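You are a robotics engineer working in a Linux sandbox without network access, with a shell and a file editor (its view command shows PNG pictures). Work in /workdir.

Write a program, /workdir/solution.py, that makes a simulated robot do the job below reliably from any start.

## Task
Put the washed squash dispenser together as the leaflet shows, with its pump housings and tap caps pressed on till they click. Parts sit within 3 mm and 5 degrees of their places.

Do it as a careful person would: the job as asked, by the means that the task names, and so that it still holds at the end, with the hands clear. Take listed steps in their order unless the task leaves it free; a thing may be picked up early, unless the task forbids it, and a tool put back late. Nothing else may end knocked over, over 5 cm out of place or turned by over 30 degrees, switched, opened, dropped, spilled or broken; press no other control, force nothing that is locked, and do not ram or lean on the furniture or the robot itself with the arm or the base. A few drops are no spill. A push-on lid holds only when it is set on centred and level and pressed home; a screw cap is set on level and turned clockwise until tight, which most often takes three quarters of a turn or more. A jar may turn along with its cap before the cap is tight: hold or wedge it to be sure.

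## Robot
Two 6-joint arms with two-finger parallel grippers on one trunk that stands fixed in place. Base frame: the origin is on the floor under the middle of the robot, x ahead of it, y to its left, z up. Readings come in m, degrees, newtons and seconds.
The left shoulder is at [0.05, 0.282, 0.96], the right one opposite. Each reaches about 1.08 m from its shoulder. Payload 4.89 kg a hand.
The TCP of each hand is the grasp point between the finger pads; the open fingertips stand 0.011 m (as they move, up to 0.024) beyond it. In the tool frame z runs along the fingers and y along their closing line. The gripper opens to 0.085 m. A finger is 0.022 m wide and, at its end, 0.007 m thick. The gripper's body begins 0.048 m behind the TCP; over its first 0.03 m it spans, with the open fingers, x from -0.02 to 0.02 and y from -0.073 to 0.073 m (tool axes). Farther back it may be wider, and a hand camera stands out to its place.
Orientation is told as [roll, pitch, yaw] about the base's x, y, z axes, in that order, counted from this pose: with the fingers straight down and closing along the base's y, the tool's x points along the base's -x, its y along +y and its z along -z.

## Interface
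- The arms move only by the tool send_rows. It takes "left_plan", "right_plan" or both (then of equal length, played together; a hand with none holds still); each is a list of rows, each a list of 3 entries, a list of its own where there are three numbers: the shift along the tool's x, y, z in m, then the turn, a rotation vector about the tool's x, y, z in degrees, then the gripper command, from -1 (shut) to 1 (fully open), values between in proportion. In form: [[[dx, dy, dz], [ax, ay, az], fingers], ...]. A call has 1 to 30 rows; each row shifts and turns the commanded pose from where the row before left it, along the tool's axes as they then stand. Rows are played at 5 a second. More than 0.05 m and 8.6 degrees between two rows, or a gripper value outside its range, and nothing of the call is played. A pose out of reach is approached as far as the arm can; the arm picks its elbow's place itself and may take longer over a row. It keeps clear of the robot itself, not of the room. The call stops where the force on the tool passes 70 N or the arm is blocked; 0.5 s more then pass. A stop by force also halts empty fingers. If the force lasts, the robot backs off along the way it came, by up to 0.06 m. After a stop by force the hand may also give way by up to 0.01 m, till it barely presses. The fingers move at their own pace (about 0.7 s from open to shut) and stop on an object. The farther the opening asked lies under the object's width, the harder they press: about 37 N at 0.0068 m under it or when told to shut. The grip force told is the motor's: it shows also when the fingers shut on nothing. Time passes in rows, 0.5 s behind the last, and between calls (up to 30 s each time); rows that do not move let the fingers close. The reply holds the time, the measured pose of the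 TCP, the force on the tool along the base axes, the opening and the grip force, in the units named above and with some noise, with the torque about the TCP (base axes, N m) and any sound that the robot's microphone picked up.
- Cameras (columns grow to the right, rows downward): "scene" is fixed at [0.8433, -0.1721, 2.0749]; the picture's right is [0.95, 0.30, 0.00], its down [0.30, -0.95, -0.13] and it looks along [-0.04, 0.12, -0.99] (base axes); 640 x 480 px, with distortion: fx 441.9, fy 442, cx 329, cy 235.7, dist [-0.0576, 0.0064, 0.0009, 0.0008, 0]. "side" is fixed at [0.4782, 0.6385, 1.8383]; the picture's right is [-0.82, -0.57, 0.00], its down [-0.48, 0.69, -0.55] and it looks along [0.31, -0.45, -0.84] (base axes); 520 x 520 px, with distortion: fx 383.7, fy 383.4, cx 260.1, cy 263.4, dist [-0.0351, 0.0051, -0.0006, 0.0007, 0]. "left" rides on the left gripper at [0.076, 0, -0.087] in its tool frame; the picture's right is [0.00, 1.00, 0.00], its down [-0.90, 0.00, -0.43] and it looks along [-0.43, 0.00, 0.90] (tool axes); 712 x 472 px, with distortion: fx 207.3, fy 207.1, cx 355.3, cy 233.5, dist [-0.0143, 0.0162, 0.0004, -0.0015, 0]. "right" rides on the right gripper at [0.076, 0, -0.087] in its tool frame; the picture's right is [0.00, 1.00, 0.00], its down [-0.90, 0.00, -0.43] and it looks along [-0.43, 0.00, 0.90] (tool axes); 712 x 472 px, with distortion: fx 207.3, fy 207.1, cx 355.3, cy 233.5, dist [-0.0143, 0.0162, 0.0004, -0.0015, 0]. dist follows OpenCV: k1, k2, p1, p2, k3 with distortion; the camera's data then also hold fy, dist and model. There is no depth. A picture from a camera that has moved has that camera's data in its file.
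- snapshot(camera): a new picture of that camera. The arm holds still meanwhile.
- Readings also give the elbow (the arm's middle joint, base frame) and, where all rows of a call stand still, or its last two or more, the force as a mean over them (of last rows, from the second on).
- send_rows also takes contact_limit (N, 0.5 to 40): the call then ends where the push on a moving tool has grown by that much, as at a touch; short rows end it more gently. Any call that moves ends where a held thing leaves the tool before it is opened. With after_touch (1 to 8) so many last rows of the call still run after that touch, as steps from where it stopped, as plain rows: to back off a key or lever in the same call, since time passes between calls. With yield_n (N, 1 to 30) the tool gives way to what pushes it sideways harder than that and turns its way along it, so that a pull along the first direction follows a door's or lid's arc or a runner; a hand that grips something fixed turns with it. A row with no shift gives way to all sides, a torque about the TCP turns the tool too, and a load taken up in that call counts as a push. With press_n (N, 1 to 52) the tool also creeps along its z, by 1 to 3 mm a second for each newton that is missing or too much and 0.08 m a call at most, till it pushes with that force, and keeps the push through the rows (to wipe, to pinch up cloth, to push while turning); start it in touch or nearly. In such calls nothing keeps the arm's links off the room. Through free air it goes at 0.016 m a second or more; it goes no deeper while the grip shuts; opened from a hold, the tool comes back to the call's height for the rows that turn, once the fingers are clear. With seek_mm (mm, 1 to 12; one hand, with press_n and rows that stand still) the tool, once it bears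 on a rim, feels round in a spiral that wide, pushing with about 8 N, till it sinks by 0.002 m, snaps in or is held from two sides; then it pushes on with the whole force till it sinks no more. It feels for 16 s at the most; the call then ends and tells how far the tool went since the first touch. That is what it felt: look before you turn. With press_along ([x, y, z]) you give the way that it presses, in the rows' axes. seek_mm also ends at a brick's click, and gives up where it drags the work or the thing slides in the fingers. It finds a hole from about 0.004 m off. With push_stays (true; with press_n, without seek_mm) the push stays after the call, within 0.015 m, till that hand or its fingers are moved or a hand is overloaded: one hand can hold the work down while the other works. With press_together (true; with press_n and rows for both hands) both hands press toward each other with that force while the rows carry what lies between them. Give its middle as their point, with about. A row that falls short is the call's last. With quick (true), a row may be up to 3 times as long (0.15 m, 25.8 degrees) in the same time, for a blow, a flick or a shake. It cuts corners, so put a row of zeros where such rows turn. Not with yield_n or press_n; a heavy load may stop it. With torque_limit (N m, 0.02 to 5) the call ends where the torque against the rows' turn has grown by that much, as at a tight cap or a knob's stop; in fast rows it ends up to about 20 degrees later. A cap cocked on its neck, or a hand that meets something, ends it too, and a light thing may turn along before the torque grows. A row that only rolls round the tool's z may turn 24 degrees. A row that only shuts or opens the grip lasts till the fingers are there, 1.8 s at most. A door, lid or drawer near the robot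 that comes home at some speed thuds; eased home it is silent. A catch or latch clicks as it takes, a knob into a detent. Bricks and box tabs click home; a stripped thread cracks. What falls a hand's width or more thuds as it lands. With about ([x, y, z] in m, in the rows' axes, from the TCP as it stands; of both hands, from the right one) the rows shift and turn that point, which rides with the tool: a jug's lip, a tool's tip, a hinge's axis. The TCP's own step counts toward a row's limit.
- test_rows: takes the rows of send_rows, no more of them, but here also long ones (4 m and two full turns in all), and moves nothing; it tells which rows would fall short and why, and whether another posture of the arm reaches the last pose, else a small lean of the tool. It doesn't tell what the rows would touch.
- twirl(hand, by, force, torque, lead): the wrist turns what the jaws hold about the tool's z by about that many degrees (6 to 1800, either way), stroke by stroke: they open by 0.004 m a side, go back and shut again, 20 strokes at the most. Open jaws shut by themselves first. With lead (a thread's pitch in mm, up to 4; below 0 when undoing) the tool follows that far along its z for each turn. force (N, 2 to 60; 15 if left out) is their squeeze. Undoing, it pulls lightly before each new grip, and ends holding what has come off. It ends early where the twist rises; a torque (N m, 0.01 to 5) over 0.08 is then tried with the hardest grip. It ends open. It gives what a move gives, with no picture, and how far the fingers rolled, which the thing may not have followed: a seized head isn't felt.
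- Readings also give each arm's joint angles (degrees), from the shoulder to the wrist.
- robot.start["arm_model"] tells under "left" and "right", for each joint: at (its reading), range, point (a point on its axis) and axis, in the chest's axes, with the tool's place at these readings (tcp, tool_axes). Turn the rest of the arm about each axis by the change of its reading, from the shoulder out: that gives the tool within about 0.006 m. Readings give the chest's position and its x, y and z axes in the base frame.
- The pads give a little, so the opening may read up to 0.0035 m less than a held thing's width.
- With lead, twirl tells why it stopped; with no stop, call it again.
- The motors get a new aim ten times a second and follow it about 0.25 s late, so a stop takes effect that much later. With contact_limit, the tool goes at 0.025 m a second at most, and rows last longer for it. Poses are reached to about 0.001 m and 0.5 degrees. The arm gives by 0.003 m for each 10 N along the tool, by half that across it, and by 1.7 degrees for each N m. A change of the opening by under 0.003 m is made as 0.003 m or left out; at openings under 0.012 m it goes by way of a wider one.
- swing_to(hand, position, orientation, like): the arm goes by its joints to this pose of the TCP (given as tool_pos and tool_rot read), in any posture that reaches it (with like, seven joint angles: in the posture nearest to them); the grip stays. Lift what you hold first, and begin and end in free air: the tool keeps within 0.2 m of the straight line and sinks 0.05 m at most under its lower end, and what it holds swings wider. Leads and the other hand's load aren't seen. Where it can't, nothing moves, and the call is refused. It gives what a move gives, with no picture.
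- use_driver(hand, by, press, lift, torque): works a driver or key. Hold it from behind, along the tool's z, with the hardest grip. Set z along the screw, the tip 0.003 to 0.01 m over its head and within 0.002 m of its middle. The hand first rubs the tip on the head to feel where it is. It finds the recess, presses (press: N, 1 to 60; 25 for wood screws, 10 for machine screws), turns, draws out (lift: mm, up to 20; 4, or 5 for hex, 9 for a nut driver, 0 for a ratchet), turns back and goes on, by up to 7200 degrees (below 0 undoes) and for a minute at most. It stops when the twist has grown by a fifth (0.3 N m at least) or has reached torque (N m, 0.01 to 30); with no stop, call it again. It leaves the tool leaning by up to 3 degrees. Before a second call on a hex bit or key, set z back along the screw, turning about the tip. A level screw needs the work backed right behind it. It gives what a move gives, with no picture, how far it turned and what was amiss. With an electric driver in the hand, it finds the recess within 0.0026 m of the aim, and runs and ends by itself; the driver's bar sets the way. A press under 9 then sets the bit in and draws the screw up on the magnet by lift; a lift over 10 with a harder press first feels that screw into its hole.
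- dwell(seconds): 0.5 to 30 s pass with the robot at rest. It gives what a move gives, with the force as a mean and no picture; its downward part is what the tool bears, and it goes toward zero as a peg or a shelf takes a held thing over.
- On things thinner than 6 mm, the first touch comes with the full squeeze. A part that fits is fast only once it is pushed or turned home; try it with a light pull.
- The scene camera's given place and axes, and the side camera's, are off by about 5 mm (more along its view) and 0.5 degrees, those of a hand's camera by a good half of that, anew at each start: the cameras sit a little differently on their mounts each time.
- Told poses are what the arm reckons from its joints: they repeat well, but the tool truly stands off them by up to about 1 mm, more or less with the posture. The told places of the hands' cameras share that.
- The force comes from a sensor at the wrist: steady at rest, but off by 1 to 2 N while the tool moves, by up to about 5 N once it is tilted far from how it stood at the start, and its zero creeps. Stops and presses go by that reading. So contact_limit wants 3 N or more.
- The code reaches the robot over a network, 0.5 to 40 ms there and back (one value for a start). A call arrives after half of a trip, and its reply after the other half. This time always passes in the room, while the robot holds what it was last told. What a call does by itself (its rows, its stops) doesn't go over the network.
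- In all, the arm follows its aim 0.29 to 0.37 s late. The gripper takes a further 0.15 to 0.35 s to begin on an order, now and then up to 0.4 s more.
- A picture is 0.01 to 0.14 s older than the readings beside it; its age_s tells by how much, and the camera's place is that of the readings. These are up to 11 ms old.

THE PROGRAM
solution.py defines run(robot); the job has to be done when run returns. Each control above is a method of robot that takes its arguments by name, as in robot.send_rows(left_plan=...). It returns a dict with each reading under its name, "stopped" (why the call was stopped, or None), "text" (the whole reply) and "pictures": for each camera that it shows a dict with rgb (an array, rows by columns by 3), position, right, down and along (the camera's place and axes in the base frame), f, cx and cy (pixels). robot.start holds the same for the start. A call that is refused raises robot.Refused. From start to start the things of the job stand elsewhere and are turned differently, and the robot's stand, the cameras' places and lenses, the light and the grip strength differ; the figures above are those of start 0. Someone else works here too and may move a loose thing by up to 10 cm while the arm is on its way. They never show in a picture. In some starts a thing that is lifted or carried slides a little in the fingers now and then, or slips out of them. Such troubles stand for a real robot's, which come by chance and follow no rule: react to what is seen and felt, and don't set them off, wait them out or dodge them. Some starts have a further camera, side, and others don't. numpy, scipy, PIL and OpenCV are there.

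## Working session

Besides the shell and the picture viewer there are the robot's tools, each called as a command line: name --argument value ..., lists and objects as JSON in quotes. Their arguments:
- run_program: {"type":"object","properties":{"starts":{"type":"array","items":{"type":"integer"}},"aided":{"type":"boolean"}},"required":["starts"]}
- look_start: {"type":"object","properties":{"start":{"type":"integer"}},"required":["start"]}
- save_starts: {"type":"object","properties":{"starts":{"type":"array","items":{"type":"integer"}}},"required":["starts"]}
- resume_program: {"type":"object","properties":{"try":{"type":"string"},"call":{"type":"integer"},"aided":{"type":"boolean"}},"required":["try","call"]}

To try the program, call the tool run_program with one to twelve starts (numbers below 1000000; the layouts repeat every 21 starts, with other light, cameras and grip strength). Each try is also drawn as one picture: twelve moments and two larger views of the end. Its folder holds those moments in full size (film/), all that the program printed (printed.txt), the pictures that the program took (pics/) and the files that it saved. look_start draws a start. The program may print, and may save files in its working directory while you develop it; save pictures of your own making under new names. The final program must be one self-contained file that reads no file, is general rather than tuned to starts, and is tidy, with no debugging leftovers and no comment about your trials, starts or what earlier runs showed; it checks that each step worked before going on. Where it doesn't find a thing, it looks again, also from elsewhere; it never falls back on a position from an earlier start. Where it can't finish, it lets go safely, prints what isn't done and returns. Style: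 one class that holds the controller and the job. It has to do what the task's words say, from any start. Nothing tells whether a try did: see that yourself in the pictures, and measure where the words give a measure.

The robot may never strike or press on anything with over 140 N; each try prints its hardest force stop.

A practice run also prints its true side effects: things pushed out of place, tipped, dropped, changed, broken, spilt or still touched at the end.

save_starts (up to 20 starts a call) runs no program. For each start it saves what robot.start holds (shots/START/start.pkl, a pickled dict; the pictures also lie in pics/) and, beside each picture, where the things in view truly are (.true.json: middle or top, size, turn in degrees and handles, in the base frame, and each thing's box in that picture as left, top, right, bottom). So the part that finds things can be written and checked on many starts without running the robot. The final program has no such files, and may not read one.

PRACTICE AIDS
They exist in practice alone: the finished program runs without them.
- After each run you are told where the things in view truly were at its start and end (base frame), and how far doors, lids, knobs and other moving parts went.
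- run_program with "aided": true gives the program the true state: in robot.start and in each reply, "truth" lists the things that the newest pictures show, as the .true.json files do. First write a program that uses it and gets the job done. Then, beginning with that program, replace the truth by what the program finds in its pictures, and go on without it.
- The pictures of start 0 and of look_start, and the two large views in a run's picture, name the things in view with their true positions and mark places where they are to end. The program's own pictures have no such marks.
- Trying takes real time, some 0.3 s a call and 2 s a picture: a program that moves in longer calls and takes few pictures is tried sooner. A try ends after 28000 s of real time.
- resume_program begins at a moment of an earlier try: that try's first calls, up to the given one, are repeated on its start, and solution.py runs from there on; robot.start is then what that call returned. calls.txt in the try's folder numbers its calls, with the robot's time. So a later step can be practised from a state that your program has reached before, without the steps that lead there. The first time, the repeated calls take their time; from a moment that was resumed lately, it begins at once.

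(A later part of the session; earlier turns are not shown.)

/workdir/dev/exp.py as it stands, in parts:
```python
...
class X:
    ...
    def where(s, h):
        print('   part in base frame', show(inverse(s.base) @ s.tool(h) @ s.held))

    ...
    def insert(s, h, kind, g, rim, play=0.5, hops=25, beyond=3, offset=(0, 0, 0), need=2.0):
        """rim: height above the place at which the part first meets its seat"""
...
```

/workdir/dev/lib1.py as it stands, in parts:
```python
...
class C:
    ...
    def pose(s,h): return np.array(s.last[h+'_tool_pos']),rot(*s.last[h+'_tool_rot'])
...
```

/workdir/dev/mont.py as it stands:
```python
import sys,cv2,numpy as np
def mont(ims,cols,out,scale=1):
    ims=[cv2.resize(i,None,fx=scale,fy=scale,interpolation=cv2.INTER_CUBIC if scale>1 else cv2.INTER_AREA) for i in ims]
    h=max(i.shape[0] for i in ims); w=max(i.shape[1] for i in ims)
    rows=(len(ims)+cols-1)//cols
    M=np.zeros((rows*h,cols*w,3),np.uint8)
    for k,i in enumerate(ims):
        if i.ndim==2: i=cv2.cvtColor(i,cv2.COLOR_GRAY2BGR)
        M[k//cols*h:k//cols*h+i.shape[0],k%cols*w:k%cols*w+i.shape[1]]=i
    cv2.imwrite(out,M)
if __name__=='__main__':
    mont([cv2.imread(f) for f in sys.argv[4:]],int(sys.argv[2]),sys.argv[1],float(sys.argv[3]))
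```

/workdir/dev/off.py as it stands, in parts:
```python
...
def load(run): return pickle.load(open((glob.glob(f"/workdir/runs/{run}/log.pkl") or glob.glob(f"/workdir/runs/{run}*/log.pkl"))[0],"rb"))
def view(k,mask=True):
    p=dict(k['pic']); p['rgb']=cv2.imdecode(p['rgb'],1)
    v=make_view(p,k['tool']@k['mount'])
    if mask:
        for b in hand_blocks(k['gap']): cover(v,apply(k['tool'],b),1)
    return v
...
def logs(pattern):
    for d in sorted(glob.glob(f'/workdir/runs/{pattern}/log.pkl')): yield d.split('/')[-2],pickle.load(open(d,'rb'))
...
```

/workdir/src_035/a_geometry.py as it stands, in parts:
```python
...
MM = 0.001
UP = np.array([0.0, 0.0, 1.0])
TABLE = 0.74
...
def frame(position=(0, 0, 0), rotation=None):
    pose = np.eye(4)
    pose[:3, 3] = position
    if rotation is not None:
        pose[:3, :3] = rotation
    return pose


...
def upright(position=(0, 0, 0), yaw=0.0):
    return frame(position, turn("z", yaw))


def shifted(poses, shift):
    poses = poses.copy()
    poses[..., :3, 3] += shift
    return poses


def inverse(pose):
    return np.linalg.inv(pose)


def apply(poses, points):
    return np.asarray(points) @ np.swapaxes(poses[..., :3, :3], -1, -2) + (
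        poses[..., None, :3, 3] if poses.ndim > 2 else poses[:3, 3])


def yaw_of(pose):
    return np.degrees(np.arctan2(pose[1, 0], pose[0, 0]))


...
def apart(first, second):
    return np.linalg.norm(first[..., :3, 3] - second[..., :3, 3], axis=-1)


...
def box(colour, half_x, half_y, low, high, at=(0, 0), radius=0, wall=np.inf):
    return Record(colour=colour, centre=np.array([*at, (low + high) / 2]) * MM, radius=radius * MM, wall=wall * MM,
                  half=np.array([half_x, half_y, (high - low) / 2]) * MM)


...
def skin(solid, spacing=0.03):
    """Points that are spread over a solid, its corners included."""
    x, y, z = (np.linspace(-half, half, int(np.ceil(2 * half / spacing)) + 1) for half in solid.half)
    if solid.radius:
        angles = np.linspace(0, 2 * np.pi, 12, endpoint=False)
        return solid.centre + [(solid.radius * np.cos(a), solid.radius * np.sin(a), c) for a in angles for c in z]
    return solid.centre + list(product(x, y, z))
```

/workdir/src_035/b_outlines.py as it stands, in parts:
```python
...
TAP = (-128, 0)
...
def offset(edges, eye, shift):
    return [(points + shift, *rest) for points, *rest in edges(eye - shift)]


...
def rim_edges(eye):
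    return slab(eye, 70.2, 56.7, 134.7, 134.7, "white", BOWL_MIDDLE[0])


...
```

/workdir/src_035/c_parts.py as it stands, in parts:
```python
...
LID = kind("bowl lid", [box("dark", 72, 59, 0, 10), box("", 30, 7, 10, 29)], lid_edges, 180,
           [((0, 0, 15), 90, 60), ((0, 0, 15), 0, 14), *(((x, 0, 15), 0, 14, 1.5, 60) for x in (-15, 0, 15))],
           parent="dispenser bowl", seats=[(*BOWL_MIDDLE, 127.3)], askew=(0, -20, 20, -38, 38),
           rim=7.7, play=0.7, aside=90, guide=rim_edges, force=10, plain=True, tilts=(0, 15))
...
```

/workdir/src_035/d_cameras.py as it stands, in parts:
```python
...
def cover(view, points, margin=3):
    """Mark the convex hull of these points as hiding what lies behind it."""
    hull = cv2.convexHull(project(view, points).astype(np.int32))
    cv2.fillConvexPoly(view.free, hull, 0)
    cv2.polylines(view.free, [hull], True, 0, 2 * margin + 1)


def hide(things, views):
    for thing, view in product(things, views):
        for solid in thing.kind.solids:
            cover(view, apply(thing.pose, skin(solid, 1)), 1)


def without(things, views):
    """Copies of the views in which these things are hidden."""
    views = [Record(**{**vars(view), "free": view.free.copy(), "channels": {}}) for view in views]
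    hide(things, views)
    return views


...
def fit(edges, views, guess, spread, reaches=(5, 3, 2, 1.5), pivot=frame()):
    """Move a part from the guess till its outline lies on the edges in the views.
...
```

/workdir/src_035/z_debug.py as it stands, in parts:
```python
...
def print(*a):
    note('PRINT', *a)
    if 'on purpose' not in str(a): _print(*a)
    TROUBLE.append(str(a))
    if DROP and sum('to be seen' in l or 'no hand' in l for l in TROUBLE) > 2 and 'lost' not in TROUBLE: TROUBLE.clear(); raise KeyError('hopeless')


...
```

View /tmp/m.png

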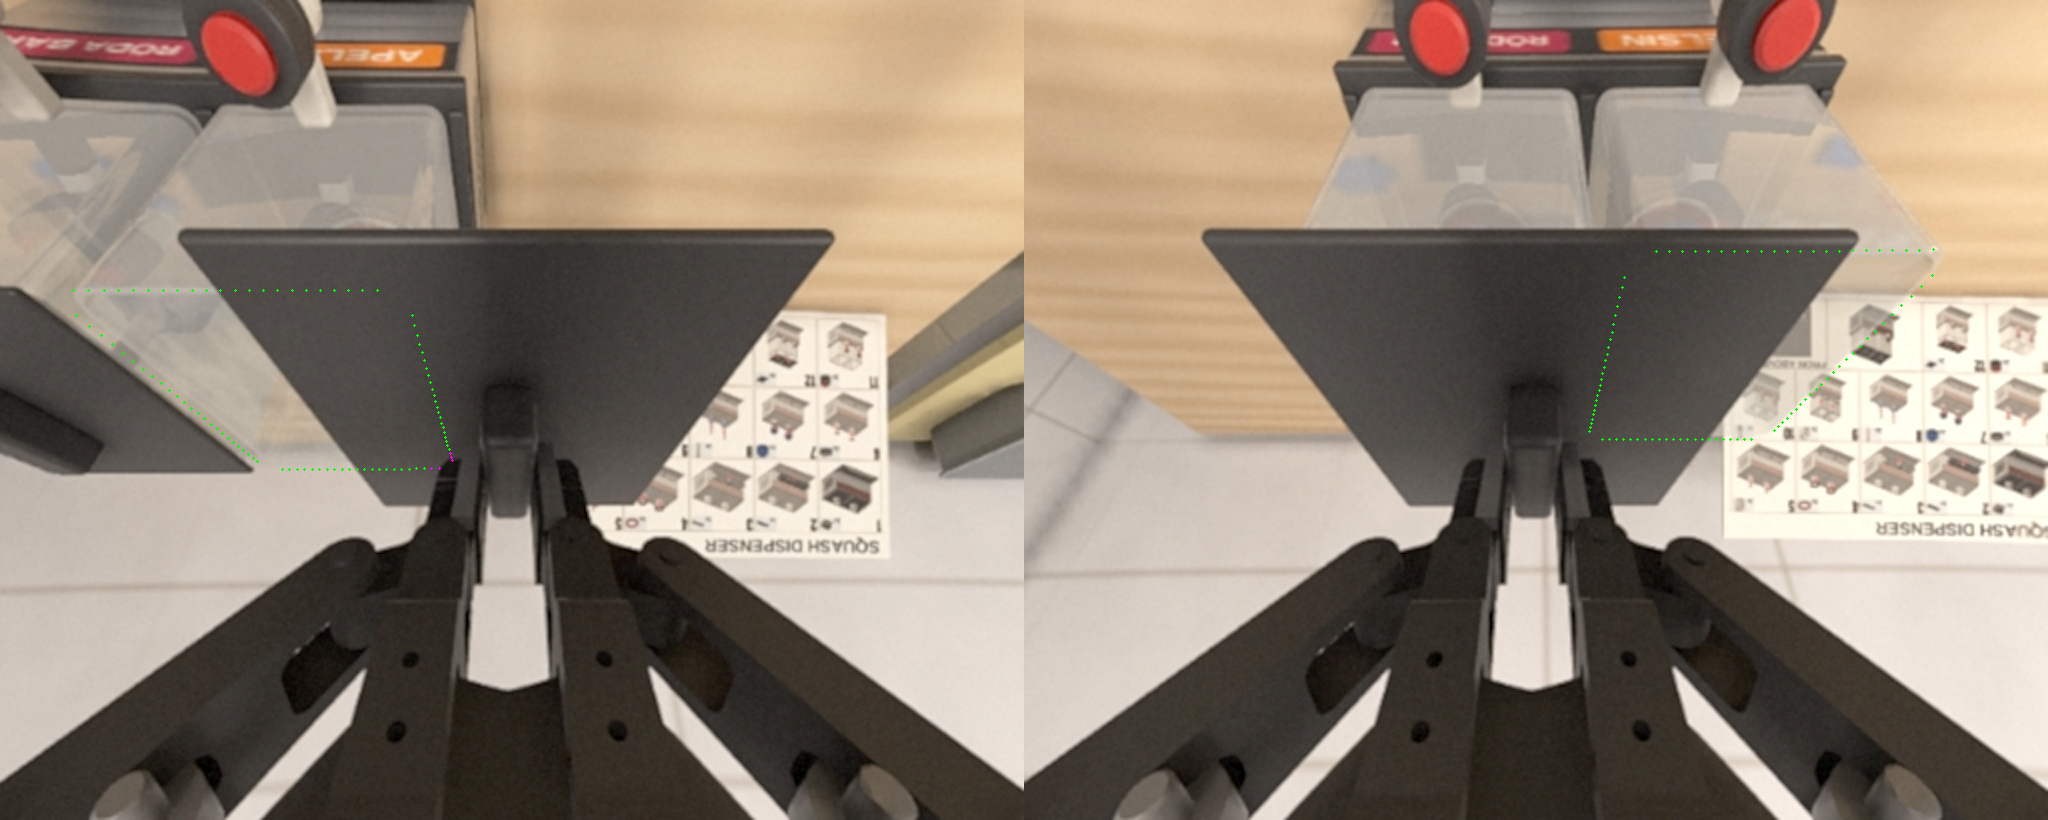

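```bash
cd /workdir; cat > /tmp/t5.py <<'E'
import sys; sys.path.insert(0,'/workdir/dev')
from off import *
cases=[]
for pat in ('026*','027*','030*','032*','035*'):
  for run,log in logs(pat):
    seen=set()
    for i,k in enumerate(log[:-1]):
        if k['load'] and k['load'][0]=='bowl lid' and k['tag'].endswith('line_up') and log[i+1]['tag'].endswith('line_up') and log[i+1]['load'] and not log[i-1]['tag'].endswith('line_up'):
            mid=(k['tool']@k['load'][1]+log[i+1]['tool']@k['load'][1])[:3,3]/2
            bowls=[p for n,p,s in k['parts'] if n=='dispenser bowl' and s]; lids=[p for n,p,s in k['parts'] if n=='bowl lid' and s]
            bowls=[b for b in bowls if not any(apart(b@LID.seats[0],l)<0.03 for l in lids)]
            b=min(bowls,key=lambda b:np.hypot(*(apply(b,[-0.021,0,0])-mid)[:2]))
            key=tuple(np.round(b[:2,3]/0.05))
            if key in seen: continue
            seen.add(key)
            T=[t for kk in log[i:i+2] for t in kk['truth'] or [] if t['name']=='dispenser bowl' and np.hypot(*(t['centre'][:2]-apply(b,[-0.045,0,0])[:2]))<0.02]
            if not T: continue
            t=T[0]; truth=upright(np.r_[t['centre'][:2],0],t['yaw']+90)@frame([0.0237,0,0])
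            helds=[log[i+1]['load'][1],(log[i+2]['load'] or log[i+1]['load'])[1]]
            cases.append(dict(run=run,i=i,ks=[{x:kk[x] for x in('pic','tool','mount','gap')} for kk in log[i:i+2]],helds=helds,bowl=b,lids=lids,truth=truth,base=k['base']))
pickle.dump(cases,open('/tmp/lid.pkl','wb')); print(len(cases))
E
OMP_NUM_THREADS=1 python3 /tmp/t5.py; cat > /tmp/t6.py <<'E'
import sys; sys.path.insert(0,'/workdir/dev')
from off import *
cases=pickle.load(open('/tmp/lid.pkl','rb'))
def capped(eye): return rim_edges(eye)+offset(cap_edges,eye,[*TAP,37])
def caponly(eye): return offset(cap_edges,eye,[*TAP,37])
def near_hidden(views,lids,m):
    views=without([],views)
    for v in views:
        for l in lids: cover(v,apply(l,skin(box('',72+m,59+m,0,10),1)),1)
    return views
V={'prior':None,
 'now':lambda c,v,b:fit(rim_edges,v,c['bowl'],[2,2,.7,.01,.01,1],(6,4,2.5,1.5)),
 'z':lambda c,v,b:fit(rim_edges,v,b,[2,2,.7,.01,.01,1],(6,4,2.5,1.5)),
 'narrow':lambda c,v,b:fit(rim_edges,v,b,[1,1,.5,.01,.01,.5],(3,2,1.5)),
 'cap':lambda c,v,b:fit(capped,v,b,[2,2,.7,.01,.01,1],(6,4,2.5,1.5)),
 'cap+hide':lambda c,v,b:fit(capped,near_hidden(v,c['lids'],0),b,[2,2,.7,.01,.01,1],(6,4,2.5,1.5)),
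 'cap narrow':lambda c,v,b:fit(capped,v,b,[1,1,.5,.01,.01,.5],(4,2.5,1.5)),
 'cap narrow hide':lambda c,v,b:fit(capped,near_hidden(v,c['lids'],0),b,[1,1,.5,.01,.01,.5],(4,2.5,1.5)),
 'caponly':lambda c,v,b:fit(caponly,v,b,[1,1,.5,.01,.01,.3],(4,2.5,1.5)),
}
R={n:[] for n in V}
for c in cases:
    views=[view(k) for k in c['ks']]
    for v,k,h in zip(views,c['ks'],c['helds']): hide([Record(kind=LID,pose=k['tool']@h)],[v])
    b=shifted(c['bowl'],(TABLE+0.135-c['bowl'][2,3])*UP)
    for n,f in V.items():
        r=f(c,views,b) if f else Record(pose=b,score=1)
        e=inverse(c['truth'])@r.pose@frame([-0.021,0,0])
        R[n].append([*e[:2,3]/MM,(r.pose[2,3]-0.875)/MM,yaw_of(e),r.score])
for n,r in R.items():
    r=np.array(r); ok=np.abs(r[:,2])<6; m=np.median(r,0); d=np.hypot(*(r[:,:2]-m[:2]).T)
    print(f'{n:16s}',m.round(2),'std',np.round(r.std(0),2).tolist(),'d50,90,max',np.percentile(d,[50,90,100]),'>1.8:',[(cases[i]['run'][2:3]+'_'+cases[i]['run'][9:],round(d[i],1)) for i in np.where(d>1.8)[0]].__len__())
pickle.dump(R,open('/tmp/lidR.pkl','wb'))
E
OMP_NUM_THREADS=1 python3 /tmp/t6.py
```

```text
73
prior            [-0.3 -0.1  0.  -0.   1. ] std [1.01, 1.29, 0.0, 0.57, 0.0] d50,90,max [1.1 2.2 8.1] >1.8: 10
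now              [ 0.8  0.1 -0.3 -0.   0.8] std [1.4, 1.26, 0.72, 0.38, 0.13] d50,90,max [1.  1.6 8. ] >1.8: 7
z                [ 0.9  0.1 -0.3  0.   0.8] std [1.26, 1.05, 0.44, 0.38, 0.13] d50,90,max [0.9 1.5 7. ] >1.8: 4
narrow           [ 0.6  0.2 -0.1 -0.   0.8] std [1.15, 1.1, 0.34, 0.43, 0.14] d50,90,max [0.9 1.6 8.1] >1.8: 5
cap              [ 0.8  0.1 -0.3 -0.   0.8] std [1.18, 1.05, 0.42, 0.39, 0.14] d50,90,max [0.8 1.5 6.5] >1.8: 5
cap+hide         [ 0.8  0.1 -0.2 -0.   0.8] std [1.18, 1.05, 0.43, 0.39, 0.14] d50,90,max [0.8 1.5 6.5] >1.8: 5
cap narrow       [ 0.7  0.1 -0.1  0.   0.8] std [1.04, 1.1, 0.36, 0.44, 0.14] d50,90,max [0.8 1.4 7.7] >1.8: 4
cap narrow hide  [ 0.7  0.1 -0.1 -0.   0.8] std [1.04, 1.1, 0.36, 0.44, 0.14] d50,90,max [0.8 1.4 7.7] >1.8: 4
caponly          [ 0.2 -0.1  0.   0.   0.9] std [0.97, 1.31, 0.1, 0.56, 0.47] d50,90,max [1.2 1.9 7.8] >1.8: 13
```

```bash
cd /workdir && wc -l src/*.py && ls runs | tail -15 && ls shots | head -80 | tr '\n' ' '
```

```text
   269 src/a_geometry.py
   203 src/b_outlines.py
   155 src/c_parts.py
   125 src/d_cameras.py
   277 src/e_finder.py
   867 src/f_job.py
   249 src/z_debug.py
  2145 total
032_start74
033_start73
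034_start65
035_start75
035_start76
035_start77
035_start78
035_start79
035_start80
035_start81
035_start82
035_start84
035_start85
035_start86
035_start87
0 1 10 11 12 13 14 15 16 17 18 19 2 3 4 5 6 7 8 9 
```

```bash
cd /workdir && cat src/a_geometry.py src/b_outlines.py
```

```text
"""Puts the squash dispenser together in the leaflet's order.

Each part is found with the hand cameras, gripped with the fingers leaning, measured in the hand,
lowered on to its seat by touch and checked there before the next one is fetched.
"""
from contextlib import contextmanager, suppress
from itertools import product
from types import SimpleNamespace as Record

import cv2
import numpy as np
from scipy.sparse import coo_matrix
from scipy.sparse.csgraph import dijkstra
from scipy.spatial import cKDTree
from scipy.spatial.transform import Rotation

MM = 0.001
UP = np.array([0.0, 0.0, 1.0])
TABLE = 0.74
SIDE = {"left": 1, "right": -1}

# ---------------------------------------------------------------- poses


def frame(position=(0, 0, 0), rotation=None):
    pose = np.eye(4)
    pose[:3, 3] = position
    if rotation is not None:
        pose[:3, :3] = rotation
    return pose


def turn(axes, degrees):
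    return Rotation.from_euler(axes, degrees, degrees=True).as_matrix()


def spin(vector):
    return Rotation.from_rotvec(vector, degrees=True).as_matrix()


def spin_of(rotation):
    return Rotation.from_matrix(rotation).as_rotvec(degrees=True)


def upright(position=(0, 0, 0), yaw=0.0):
    return frame(position, turn("z", yaw))


def shifted(poses, shift):
    poses = poses.copy()
    poses[..., :3, 3] += shift
    return poses


def inverse(pose):
    return np.linalg.inv(pose)


def apply(poses, points):
    return np.asarray(points) @ np.swapaxes(poses[..., :3, :3], -1, -2) + (
        poses[..., None, :3, 3] if poses.ndim > 2 else poses[:3, 3])


def yaw_of(pose):
    return np.degrees(np.arctan2(pose[1, 0], pose[0, 0]))


def tilt_of(poses):
    return np.degrees(np.arccos(np.clip(poses[..., 2, 2], -1, 1)))


def lies(pose):
    """Whether a part at this pose is on its side."""
    return tilt_of(pose) > 45


def apart(first, second):
    return np.linalg.norm(first[..., :3, 3] - second[..., :3, 3], axis=-1)


def angle_between(first, second):
    trace = (first[..., :3, :3] * second[..., :3, :3]).sum((-1, -2))
    return np.degrees(np.arccos(np.clip((trace - 1) / 2, -1, 1)))


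# ---------------------------------------------------------------- arm and hand
# A posture is: pan (degrees), how far the forearm's end is out and up from the shoulder (m),
# and the wrist's pitch, swing and roll (degrees).

FINGERS_DOWN = np.diag([-1.0, 1.0, -1.0])
UPPER_ARM, FOREARM, WRIST_ASIDE, WRIST_AHEAD, HAND = 0.425, 0.392, 0.134, 0.1, 0.242
STRETCH = UPPER_ARM + FOREARM
OPEN = 0.085
CAMERA_MOUNT = frame([0.0764, 0, -0.0868], turn("y", -25.57) @ turn("z", 90))


def leaning(heading, lean):
    """Tool axes with the camera towards the heading, the fingers leaning that way and closing level."""
    return turn("yz", [-lean, heading]) @ FINGERS_DOWN @ turn("z", 180)


def shoulder(hand):
    return np.array([0.06, 0.42 * SIDE[hand], 0.96])


def posture_for(hand, poses):
    x, y, z = (poses[..., :3, i] for i in range(3))
    wrist = poses[..., :3, 3] - HAND * z - shoulder(hand)
    radius = np.maximum(np.hypot(wrist[..., 0], wrist[..., 1]), WRIST_ASIDE)
    pan = np.arctan2(wrist[..., 1], wrist[..., 0]) + SIDE[hand] * np.arcsin(WRIST_ASIDE / radius)
    ahead = np.stack([np.cos(pan), np.sin(pan), 0 * pan], -1)
    left = np.cross(UP, ahead)
    axis = np.cross(z, left)
    axis /= np.linalg.norm(axis, axis=-1, keepdims=True) + 1e-9
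    wrist = wrist - WRIST_AHEAD * axis
    pitch = np.arctan2(axis[..., 2], (axis * ahead).sum(-1))
    swing = np.arcsin(np.clip((z * left).sum(-1), -1, 1))
    roll = np.arctan2((axis * y).sum(-1), -(axis * x).sum(-1))
    return np.stack([np.degrees(pan), (wrist * ahead).sum(-1), wrist[..., 2], *np.degrees([pitch, swing, roll])], -1)


def arm_at(hand, postures):
    """Tool poses for postures, and the corners of the arm from the elbow to the wrist."""
    pan, out, up, pitch, swing, roll = np.moveaxis(postures[..., None], -2, 0)
    pan, pitch, swing, roll = np.radians([pan, pitch, swing, roll])
    ahead = np.concatenate([np.cos(pan), np.sin(pan), 0 * pan], -1)
    left = np.cross(UP, ahead)
    span = np.hypot(out, up)
    lift = np.arctan2(out, up) - np.arccos(np.clip((span**2 + UPPER_ARM**2 - FOREARM**2) / (2 * span * UPPER_ARM), -1, 1))
    elbow = shoulder(hand) + UPPER_ARM * (ahead * np.sin(lift) + UP * np.cos(lift))
    first = shoulder(hand) + out * ahead + up * UP
    second = first - SIDE[hand] * WRIST_ASIDE * left
    axis = ahead * np.cos(pitch) + UP * np.sin(pitch)
    third = second + WRIST_AHEAD * axis
    z = (ahead * np.sin(pitch) - UP * np.cos(pitch)) * np.cos(swing) + left * np.sin(swing)
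    x = -axis * np.cos(roll) - np.cross(z, axis) * np.sin(roll)
    poses = np.zeros(z.shape[:-1] + (4, 4))
    poses[..., :3, :] = np.stack([x, np.cross(z, x), z, third + HAND * z], -1)
    poses[..., 3, 3] = 1
    return poses, np.stack([elbow, first, second, third], -2)


def strain(postures, spare=1.0):
    """The cost of postures that come near the arm's limits; endless where less than the spare is left."""
    pan, out, up, pitch, swing, roll = np.moveaxis(postures, -1, 0)
    room = np.stack([(STRETCH - 0.002 - np.hypot(out, up)) / 0.008, (out - 0.12) / 0.02, (70 - np.abs(pan)) / 3,
                     (65 - np.abs(pitch - 20)) / 3, (66 - np.abs(swing)) / 3, (169 - np.abs(roll)) / 3], -1)
    return np.where(room.min(-1) < spare, np.inf, (np.clip(1 - room / 6, 0, 1) ** 2).sum(-1))


def raised(posture, height):
    """The posture with the wrist that much higher, drawn in as far as the arm's length asks."""
    pan, out, up, *wrist = posture
    up = min(up + height, 0.9 * STRETCH)
    return np.array([pan, min(out, np.sqrt((STRETCH - 0.01) ** 2 - up**2)), up, *wrist])


def routes(start, end):
    """Postures to pass from start to end: arched more and more, then also drawn in or with the pan on its own."""
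    arches = sorted(product((0, 0.05, 0.1, 0.16, 0.23, 0.3), repeat=2), key=sum)
    ends = [(raised(start, first), raised(end, last)) for first, last in arches]
    yield from ends
    for scale, (a, b) in product(([1, 0.75, 1, 1, 1, 1], [1, 0.5, 1, 1, 1, 1]), ends):
        yield a, a * scale, b * scale, b
    for a, b in ends:
        yield a, np.r_[a[0], b[1:]], b
        yield a, np.r_[b[0], a[1:]], b


def through(hand, postures, step):
    """Postures a row apart on the straight legs between these ones."""
    path = []
    for start, end in zip(postures, postures[1:]):
        poses = arm_at(hand, np.linspace(start, end, 21))[0]
        rows = 20 * max(apart(poses[1:], poses[:-1]).max() / step, angle_between(poses[1:], poses[:-1]).max() / 8)
        path.extend(np.linspace(start, end, int(rows) + 2)[1:])


def swivel(hand, start, end):
    """How the tool turns between two poses, the way round that the wrist allows: by how many degrees about
    the vertical, and by which rotation vector of its own."""
    pan, *_, roll = posture_for(hand, end) - posture_for(hand, start)
    yaw = np.degrees(np.arctan2(end[1, 1], end[0, 1]) - np.arctan2(start[1, 1], start[0, 1]))
    yaw += 360 * round((pan - roll - yaw) / 360)
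    return yaw, spin_of(start[:3, :3].T @ turn("z", -yaw) @ end[:3, :3])


def cheapest_chain(pairs, weights, count):
    """The nodes on the cheapest way from the first of so many to the second; none where they aren't joined."""
    usable = np.isfinite(weights)
    graph = coo_matrix((weights[usable], tuple(pairs[usable].T)), (count, count))
    before = dijkstra(graph, directed=False, indices=1, return_predecessors=True)[1]
    chain = [0]
    while chain[-1] > 1 or len(chain) == 1:
        chain.append(before[chain[-1]])
    return chain if chain[-1] == 1 else []


def fingertip(gap):
    """How far the fingertips stand beyond the TCP at this opening."""
    return np.sqrt(0.0575**2 - (gap / 2 - 0.0055) ** 2) - 0.033


def pinch(point, heading, lean, gap):
    """The tool's pose with the point under the pads and the lowest finger corner level with it."""
    axes = leaning(heading, lean)
    edge = axes @ [-0.009 * np.clip(lean / 45, -1, 1), 0, fingertip(gap)]
    corner = axes @ [-0.011 * np.sign(lean), 0, fingertip(gap)]
    return frame(np.array(point) - [edge[0], edge[1], corner[2]], axes)


def hand_blocks(gap):
    """Convex pieces that cover the gripper as its own camera sees it (tool axes)."""
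    y, tip = gap / 2 / MM, fingertip(gap) / MM
    outlines = [(12, [(y, tip), (y + 8, tip), (y + 8, tip - 38), (y, tip - 38)]),
                (8, [(y + 6, tip - 6), (y + 14, tip - 12), (y + 15, tip - 38), (y + 28, tip - 46), (y + 6, tip - 50)]),
                (19, [(y + 1, tip - 42), (y + 13, tip - 38), (y + 16, tip - 46), (20, -80), (5, -75)]),
                (14, [(y + 18, tip - 46), (y + 31, tip - 45), (max(y + 30, 60), -75), (y + 18, -75)]),
                (20, [(0, -48), (24, -48), (30, -75), (0, -75)])]
    return [np.array([(x, side * b, c) for x in (-half, half) for b, c in points]) * MM
            for half, points in outlines for side in (-1, 1)]


def finger_balls(gap):
    """Balls (x, y, z, radius in tool axes) that fill the two fingers."""
    y, tip = gap / 2 / MM, fingertip(gap) / MM
    balls = [(x, y + 4, tip - back, 4) for x in (-7.5, 7.5) for back in (3.5, 14, 25, 36)]
    balls += [(0, y + 6, tip - 15, 8), (0, y + 8, tip - 30, 9)]
    return np.array([(x, side * b, c, r) for x, b, c, r in balls for side in (-1, 1)]) * MM


def body_balls(gap):
    """Balls that fill the rest of the hand: knuckles, palm, camera and shaft."""
    y, tip = gap / 2 / MM, fingertip(gap) / MM
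    pairs = [(x, b, c, r) for x in (-8, 8) for b, c, r in
             ((y + 10, tip - 48, 11), (y + 24, tip - 51, 9), (max(y + 20, 48), -72, 12), (32, -74, 14), (12, -62, 14))]
    pairs += [(x, 10, c, 13) for x in (-49, -36) for c in (-90, -108)] + [(0, 12, -105, 34)]
    middle = [(81, 0, -97, 22), (55, 0, -112, 16), (0, 0, -135, 41), (0, 0, -170, 44), (0, 0, -205, 52)]
    return np.array([(x, side * b, c, r) for x, b, c, r in pairs for side in (-1, 1)] + middle) * MM


# ---------------------------------------------------------------- solids (mm, in the part's frame)


def box(colour, half_x, half_y, low, high, at=(0, 0), radius=0, wall=np.inf):
    return Record(colour=colour, centre=np.array([*at, (low + high) / 2]) * MM, radius=radius * MM, wall=wall * MM,
                  half=np.array([half_x, half_y, (high - low) / 2]) * MM)


def rod(colour, radius, low, high, at=(0, 0), wall=np.inf):
    return box(colour, 0, 0, low, high, at, radius, wall)


def distance(solid, points):
    """Signed distance from points to a solid."""
    x, y, z = np.moveaxis(np.abs(points - solid.centre) - solid.half, -1, 0)
    flat = np.hypot(np.maximum(x, 0), np.maximum(y, 0)) + np.minimum(np.maximum(x, y), 0) - solid.radius
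    flat = np.maximum(flat, -flat - solid.wall)
    return np.hypot(np.maximum(flat, 0), np.maximum(z, 0)) + np.minimum(np.maximum(flat, z), 0)


def skin(solid, spacing=0.03):
    """Points that are spread over a solid, its corners included."""
    x, y, z = (np.linspace(-half, half, int(np.ceil(2 * half / spacing)) + 1) for half in solid.half)
    if solid.radius:
        angles = np.linspace(0, 2 * np.pi, 12, endpoint=False)
        return solid.centre + [(solid.radius * np.cos(a), solid.radius * np.sin(a), c) for a in angles for c in z]
    return solid.centre + list(product(x, y, z))


# ---------------------------------------------------------------- outlines (mm, in the part's frame)
# An edge is (points, tangents, outward directions, channel); eye is the camera's place.

HUBS = (63, -63)
TAP = (-128, 0)
BOWL_MIDDLE = (-21, 0)


def ring(radius, z, colour, inward=False, at=(0, 0), keep=None):
    angle = np.linspace(0, 2 * np.pi, int(np.clip(2.5 * radius, 20, 64)), endpoint=False)
    out = np.c_[np.cos(angle), np.sin(angle), 0 * angle]
    points = np.array([*at, z]) + radius * out
    chosen = np.ones(len(out), bool) if keep is None else keep(points, -out if inward else out)
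    return points[chosen], np.cross(UP, out)[chosen], (-out if inward else out)[chosen], colour


def stroke(a, b, out, colour, count=16):
    a, b = np.array(a, float), np.array(b, float)
    along = np.linspace(0.08, 0.92, count)[:, None]
    return (a + (b - a) * along, np.tile((b - a) / np.linalg.norm(b - a), (count, 1)),
            np.tile(np.array(out, float), (count, 1)), colour)


def facing(eye, wanted=True):
    return lambda points, out: (((eye - points) * out).sum(1) > 0) == wanted


def flanks(eye, radius, low, high, colour, at=(0, 0)):
    """The two straight sides of a cylinder's silhouette."""
    away = eye[:2] - at
    if np.linalg.norm(away) * (high - low) < 4 * np.linalg.norm(eye - [*at, high]) or np.linalg.norm(away) < 1.5 * radius:
        return []
    edges = []
    for side in (-1, 1):
        angle = np.arctan2(away[1], away[0]) + side * np.arccos(radius / np.linalg.norm(away))
        out = np.array([np.cos(angle), np.sin(angle), 0])
        foot = np.array([*at, 0]) + radius * out
        edges.append(stroke(foot + low * UP, foot + high * UP, out, colour, 6))
    return edges


def drum(eye, radius, low, high, colour):
    return [ring(radius, high, colour, keep=facing(eye, eye[2] < high)),
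            ring(radius, low, colour, keep=facing(eye, eye[2] > low))] + flanks(eye, radius, low, high, colour)


def slab(eye, half_x, half_y, low, high, colour, centre=0.0):
    edges = []
    for out, along in (((1, 0), (0, 1)), ((-1, 0), (0, 1)), ((0, 1), (1, 0)), ((0, -1), (1, 0))):
        middle = np.array(out) * (half_x, half_y) + (centre, 0)
        reach = np.array(along) * (half_x, half_y)
        z = low if (eye[:2] - middle) @ out > 0 else high
        edges.append(stroke([*(middle - reach), z], [*(middle + reach), z], [*out, 0], colour,
                            int(8 + reach.sum() / 4)))
    return edges


def offset(edges, eye, shift):
    return [(points + shift, *rest) for points, *rest in edges(eye - shift)]


def clear_of(eye, edges, radius, low, high, colour):
    """The edges without what a drum hides of them, and without what is lost against it in its own colour."""
    kept = []
    for points, tangents, outs, shade in edges:
        rays = points - eye
        first, last = np.clip(np.sort((np.array([low, high]) - eye[2]) / rays[:, 2:]), 0, 2 if shade == colour else 0.99).T
        nearest = np.clip(-rays[:, :2] @ eye[:2] / (rays[:, :2] ** 2).sum(1), first, last)
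        clear = (first == last) | (np.hypot(*(eye[:2] + nearest[:, None] * rays[:, :2]).T) > radius)
        kept.append((points[clear], tangents[clear], outs[clear], shade))
    return kept


def drums(*sections, mouths=()):
    """The outline from any side of one drum, or two on one axis, with the mouths (radius, z) of their bores."""
    def edges(eye):
        found = [drum(eye, *section) for section in sections]
        if len(sections) > 1:
            found = [clear_of(eye, own, *other) for own, other in zip(found, sections[::-1])]
        return sum(found, []) + [ring(radius, z, sections[0][3], True) for radius, z in mouths
                                 if (eye[2] - z if z else -eye[2]) > 0.6 * np.hypot(*eye[:2])]
    return edges


def seal_edges(eye):
    near, far = (9, 0.5) if eye[2] > 5 else (0.5, 9)
    return drum(eye, 29, 0.5, 9.3, "red") + [ring(23.1, near, "red", True, keep=facing(eye, False)),
                                             ring(23.1, far, "red", True, keep=facing(eye))]


def seated_seal_edges(eye):
    return clear_of(eye, drum(eye, 29.2, 0.5, 9.3, "red"), 24, 10, 30, "light")


def bush_edges(eye):
    return [ring(5.95, 14, "white"), ring(3.2, 14, "white", True)]


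def shaded_bush_edges(eye):
    return [ring(6, 14, "any"), ring(3.6, 0, "any", True)]


def seated_bush_edges(eye):
    return [ring(5.95, 14, "any"), ring(3.8, 14, "white", True)]


def impeller_edges(eye):
    return drum(eye, 17.9, 0, 6.5, "dark")


def housing_edges(eye):
    return drum(eye, 25.3, 0.3, 27.3, "blue") + [ring(6.3, 40, "blue", True)]


def tube_edges(eye):
    return [ring(6, 64, "white"), ring(3.8, 64, "white", True)] + flanks(eye, 6, 20, 60, "white")


def piston_edges(eye):
    return ([ring(5.9, 44, "white", keep=facing(eye, False)), ring(6.8, 0.5, "red", keep=facing(eye))]
            + flanks(eye, 6, 24, 44, "white") + flanks(eye, 6.8, 0, 22, "red"))


def cap_edges(eye):
    return drum(eye, 16.8, 0, 24, "dark") + drum(eye, 9.7, 24, 30, "red")


def pan_edges(eye):
    return slab(eye, 28, 105, 0.5, 21.7, "dark")


def pan_hollow_edges(eye):
    floor = [edge for edge in slab(eye, 25, 102, 2, 2, "light") if (edge[0][0] - eye) @ edge[2][0] > 0.15 * eye[2]]
    return slab(eye, 24.6, 101.7, 22, 22, "any") + floor


def grid_edges(eye):
    return slab(eye, 23.5, 100.5, 0, 17, "steel")


def grid_top_edges(eye):
    return slab(eye, 23.5, 100.5, 17, 17, "steel")


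def lid_edges(eye):
    return slab(eye, 71.7, 58.7, 7.7, 10, "dark")


def tap_edges(eye):
    return [ring(12.3, 44, "white", at=TAP), ring(7.5, 44, "white", True, at=TAP)]


def filled_tap_edges(eye):
    return [ring(12.3, 44, "white", at=TAP)] + flanks(eye, 12.3, 24, 44, "white", TAP)


def rim_edges(eye):
    return slab(eye, 70.2, 56.7, 134.7, 134.7, "white", BOWL_MIDDLE[0])


def bowl_edges(eye):
    return [ring(35, 9.7, "light", keep=facing(eye, False)), ring(29.6, 9.7, "light", True)] + tap_edges(eye) + rim_edges(eye)


def base_edges(eye, housings=()):
    """housings: the sides (y) of the hubs that a housing hides."""
    edges = []
    for y in HUBS:
        edges += offset(housing_edges, eye, [0, y, 159.5]) if y in housings else [ring(21.8, 163, "light", at=(0, y))]
    if eye[0] < 50:
        edges.append(stroke([55.4, -115, 133.5], [55.4, 115, 133.5], [1, 0, 0], "dark", 30))
    z = 0 if eye[0] < -171 else 10
    if eye[0] < -80:
        edges.append(stroke([-171.4, -128, z], [-171.4, 128, z], [-1, 0, 0], "dark", 30))
    for side in (-1, 1):
        if side * eye[1] < 120:
            edges.append(stroke([-85, side * 129, 139], [45, side * 129, 139], [0, side, 0], "dark", 20))
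        if eye[0] < -100:
            z = 0 if side * eye[1] > 130 else 10
            edges.append(stroke([-171, side * 130.4, z], [-105, side * 130.4, z], [0, side, 0], "dark", 10))
    return edges


# Straight edges of one open finger and the palm: two ends, the outward direction and the number of samples.
GRIPPER_LINES = [
    ((12.09, -71.54, -59.43), (12.11, -73.58, -43.15), (0.7, -0.7, -0.1), 16),
    ((-11.56, -59.94, -55.39), (-11.58, -61.69, -41.83), (-0.5, 0.8, 0.1), 12),
    ((17.04, -39.35, -54.9), (16.9, -30.83, -64.94), (0.2, -0.7, -0.6), 12),
    ((16.66, -30.55, -46.85), (16.7, -21.04, -57.95), (0.0, 0.8, 0.7), 12),
    ((-9.12, -41.9, 3.91), (-9.94, -42.29, -25.84), (-0.4, 0.9, 0.0), 12),
    ((7.1, -42.06, 10.6), (-6.6, -42.23, 10.95), (0.0, 0.9, 0.4), 6),
    ((11.85, -47.55, 7.58), (10.74, -42.38, 8.99), (0.8, 0.0, 0.6), 5),
    ((7.38, -55.86, -10.14), (7.2, -56.02, -21.95), (0.6, -0.8, 0.0), 6),
    ((7.48, -66.29, -32.35), (6.66, -61.72, -29.75), (0.7, -0.2, 0.7), 6),
    ((10.01, -14.39, -47.32), (9.82, -8.0, -47.19), (0.5, 0.0, 0.9), 6),
    ((9.91, -6.28, -47.7), (9.72, -1.28, -48.94), (0.4, 0.2, 0.9), 5),
]


def gripper_edges(eye):
    return [stroke(*(np.array(line[:3]) * [1, side, 1]), "dark", line[3]) for line in GRIPPER_LINES for side in (-1, 1)]
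```

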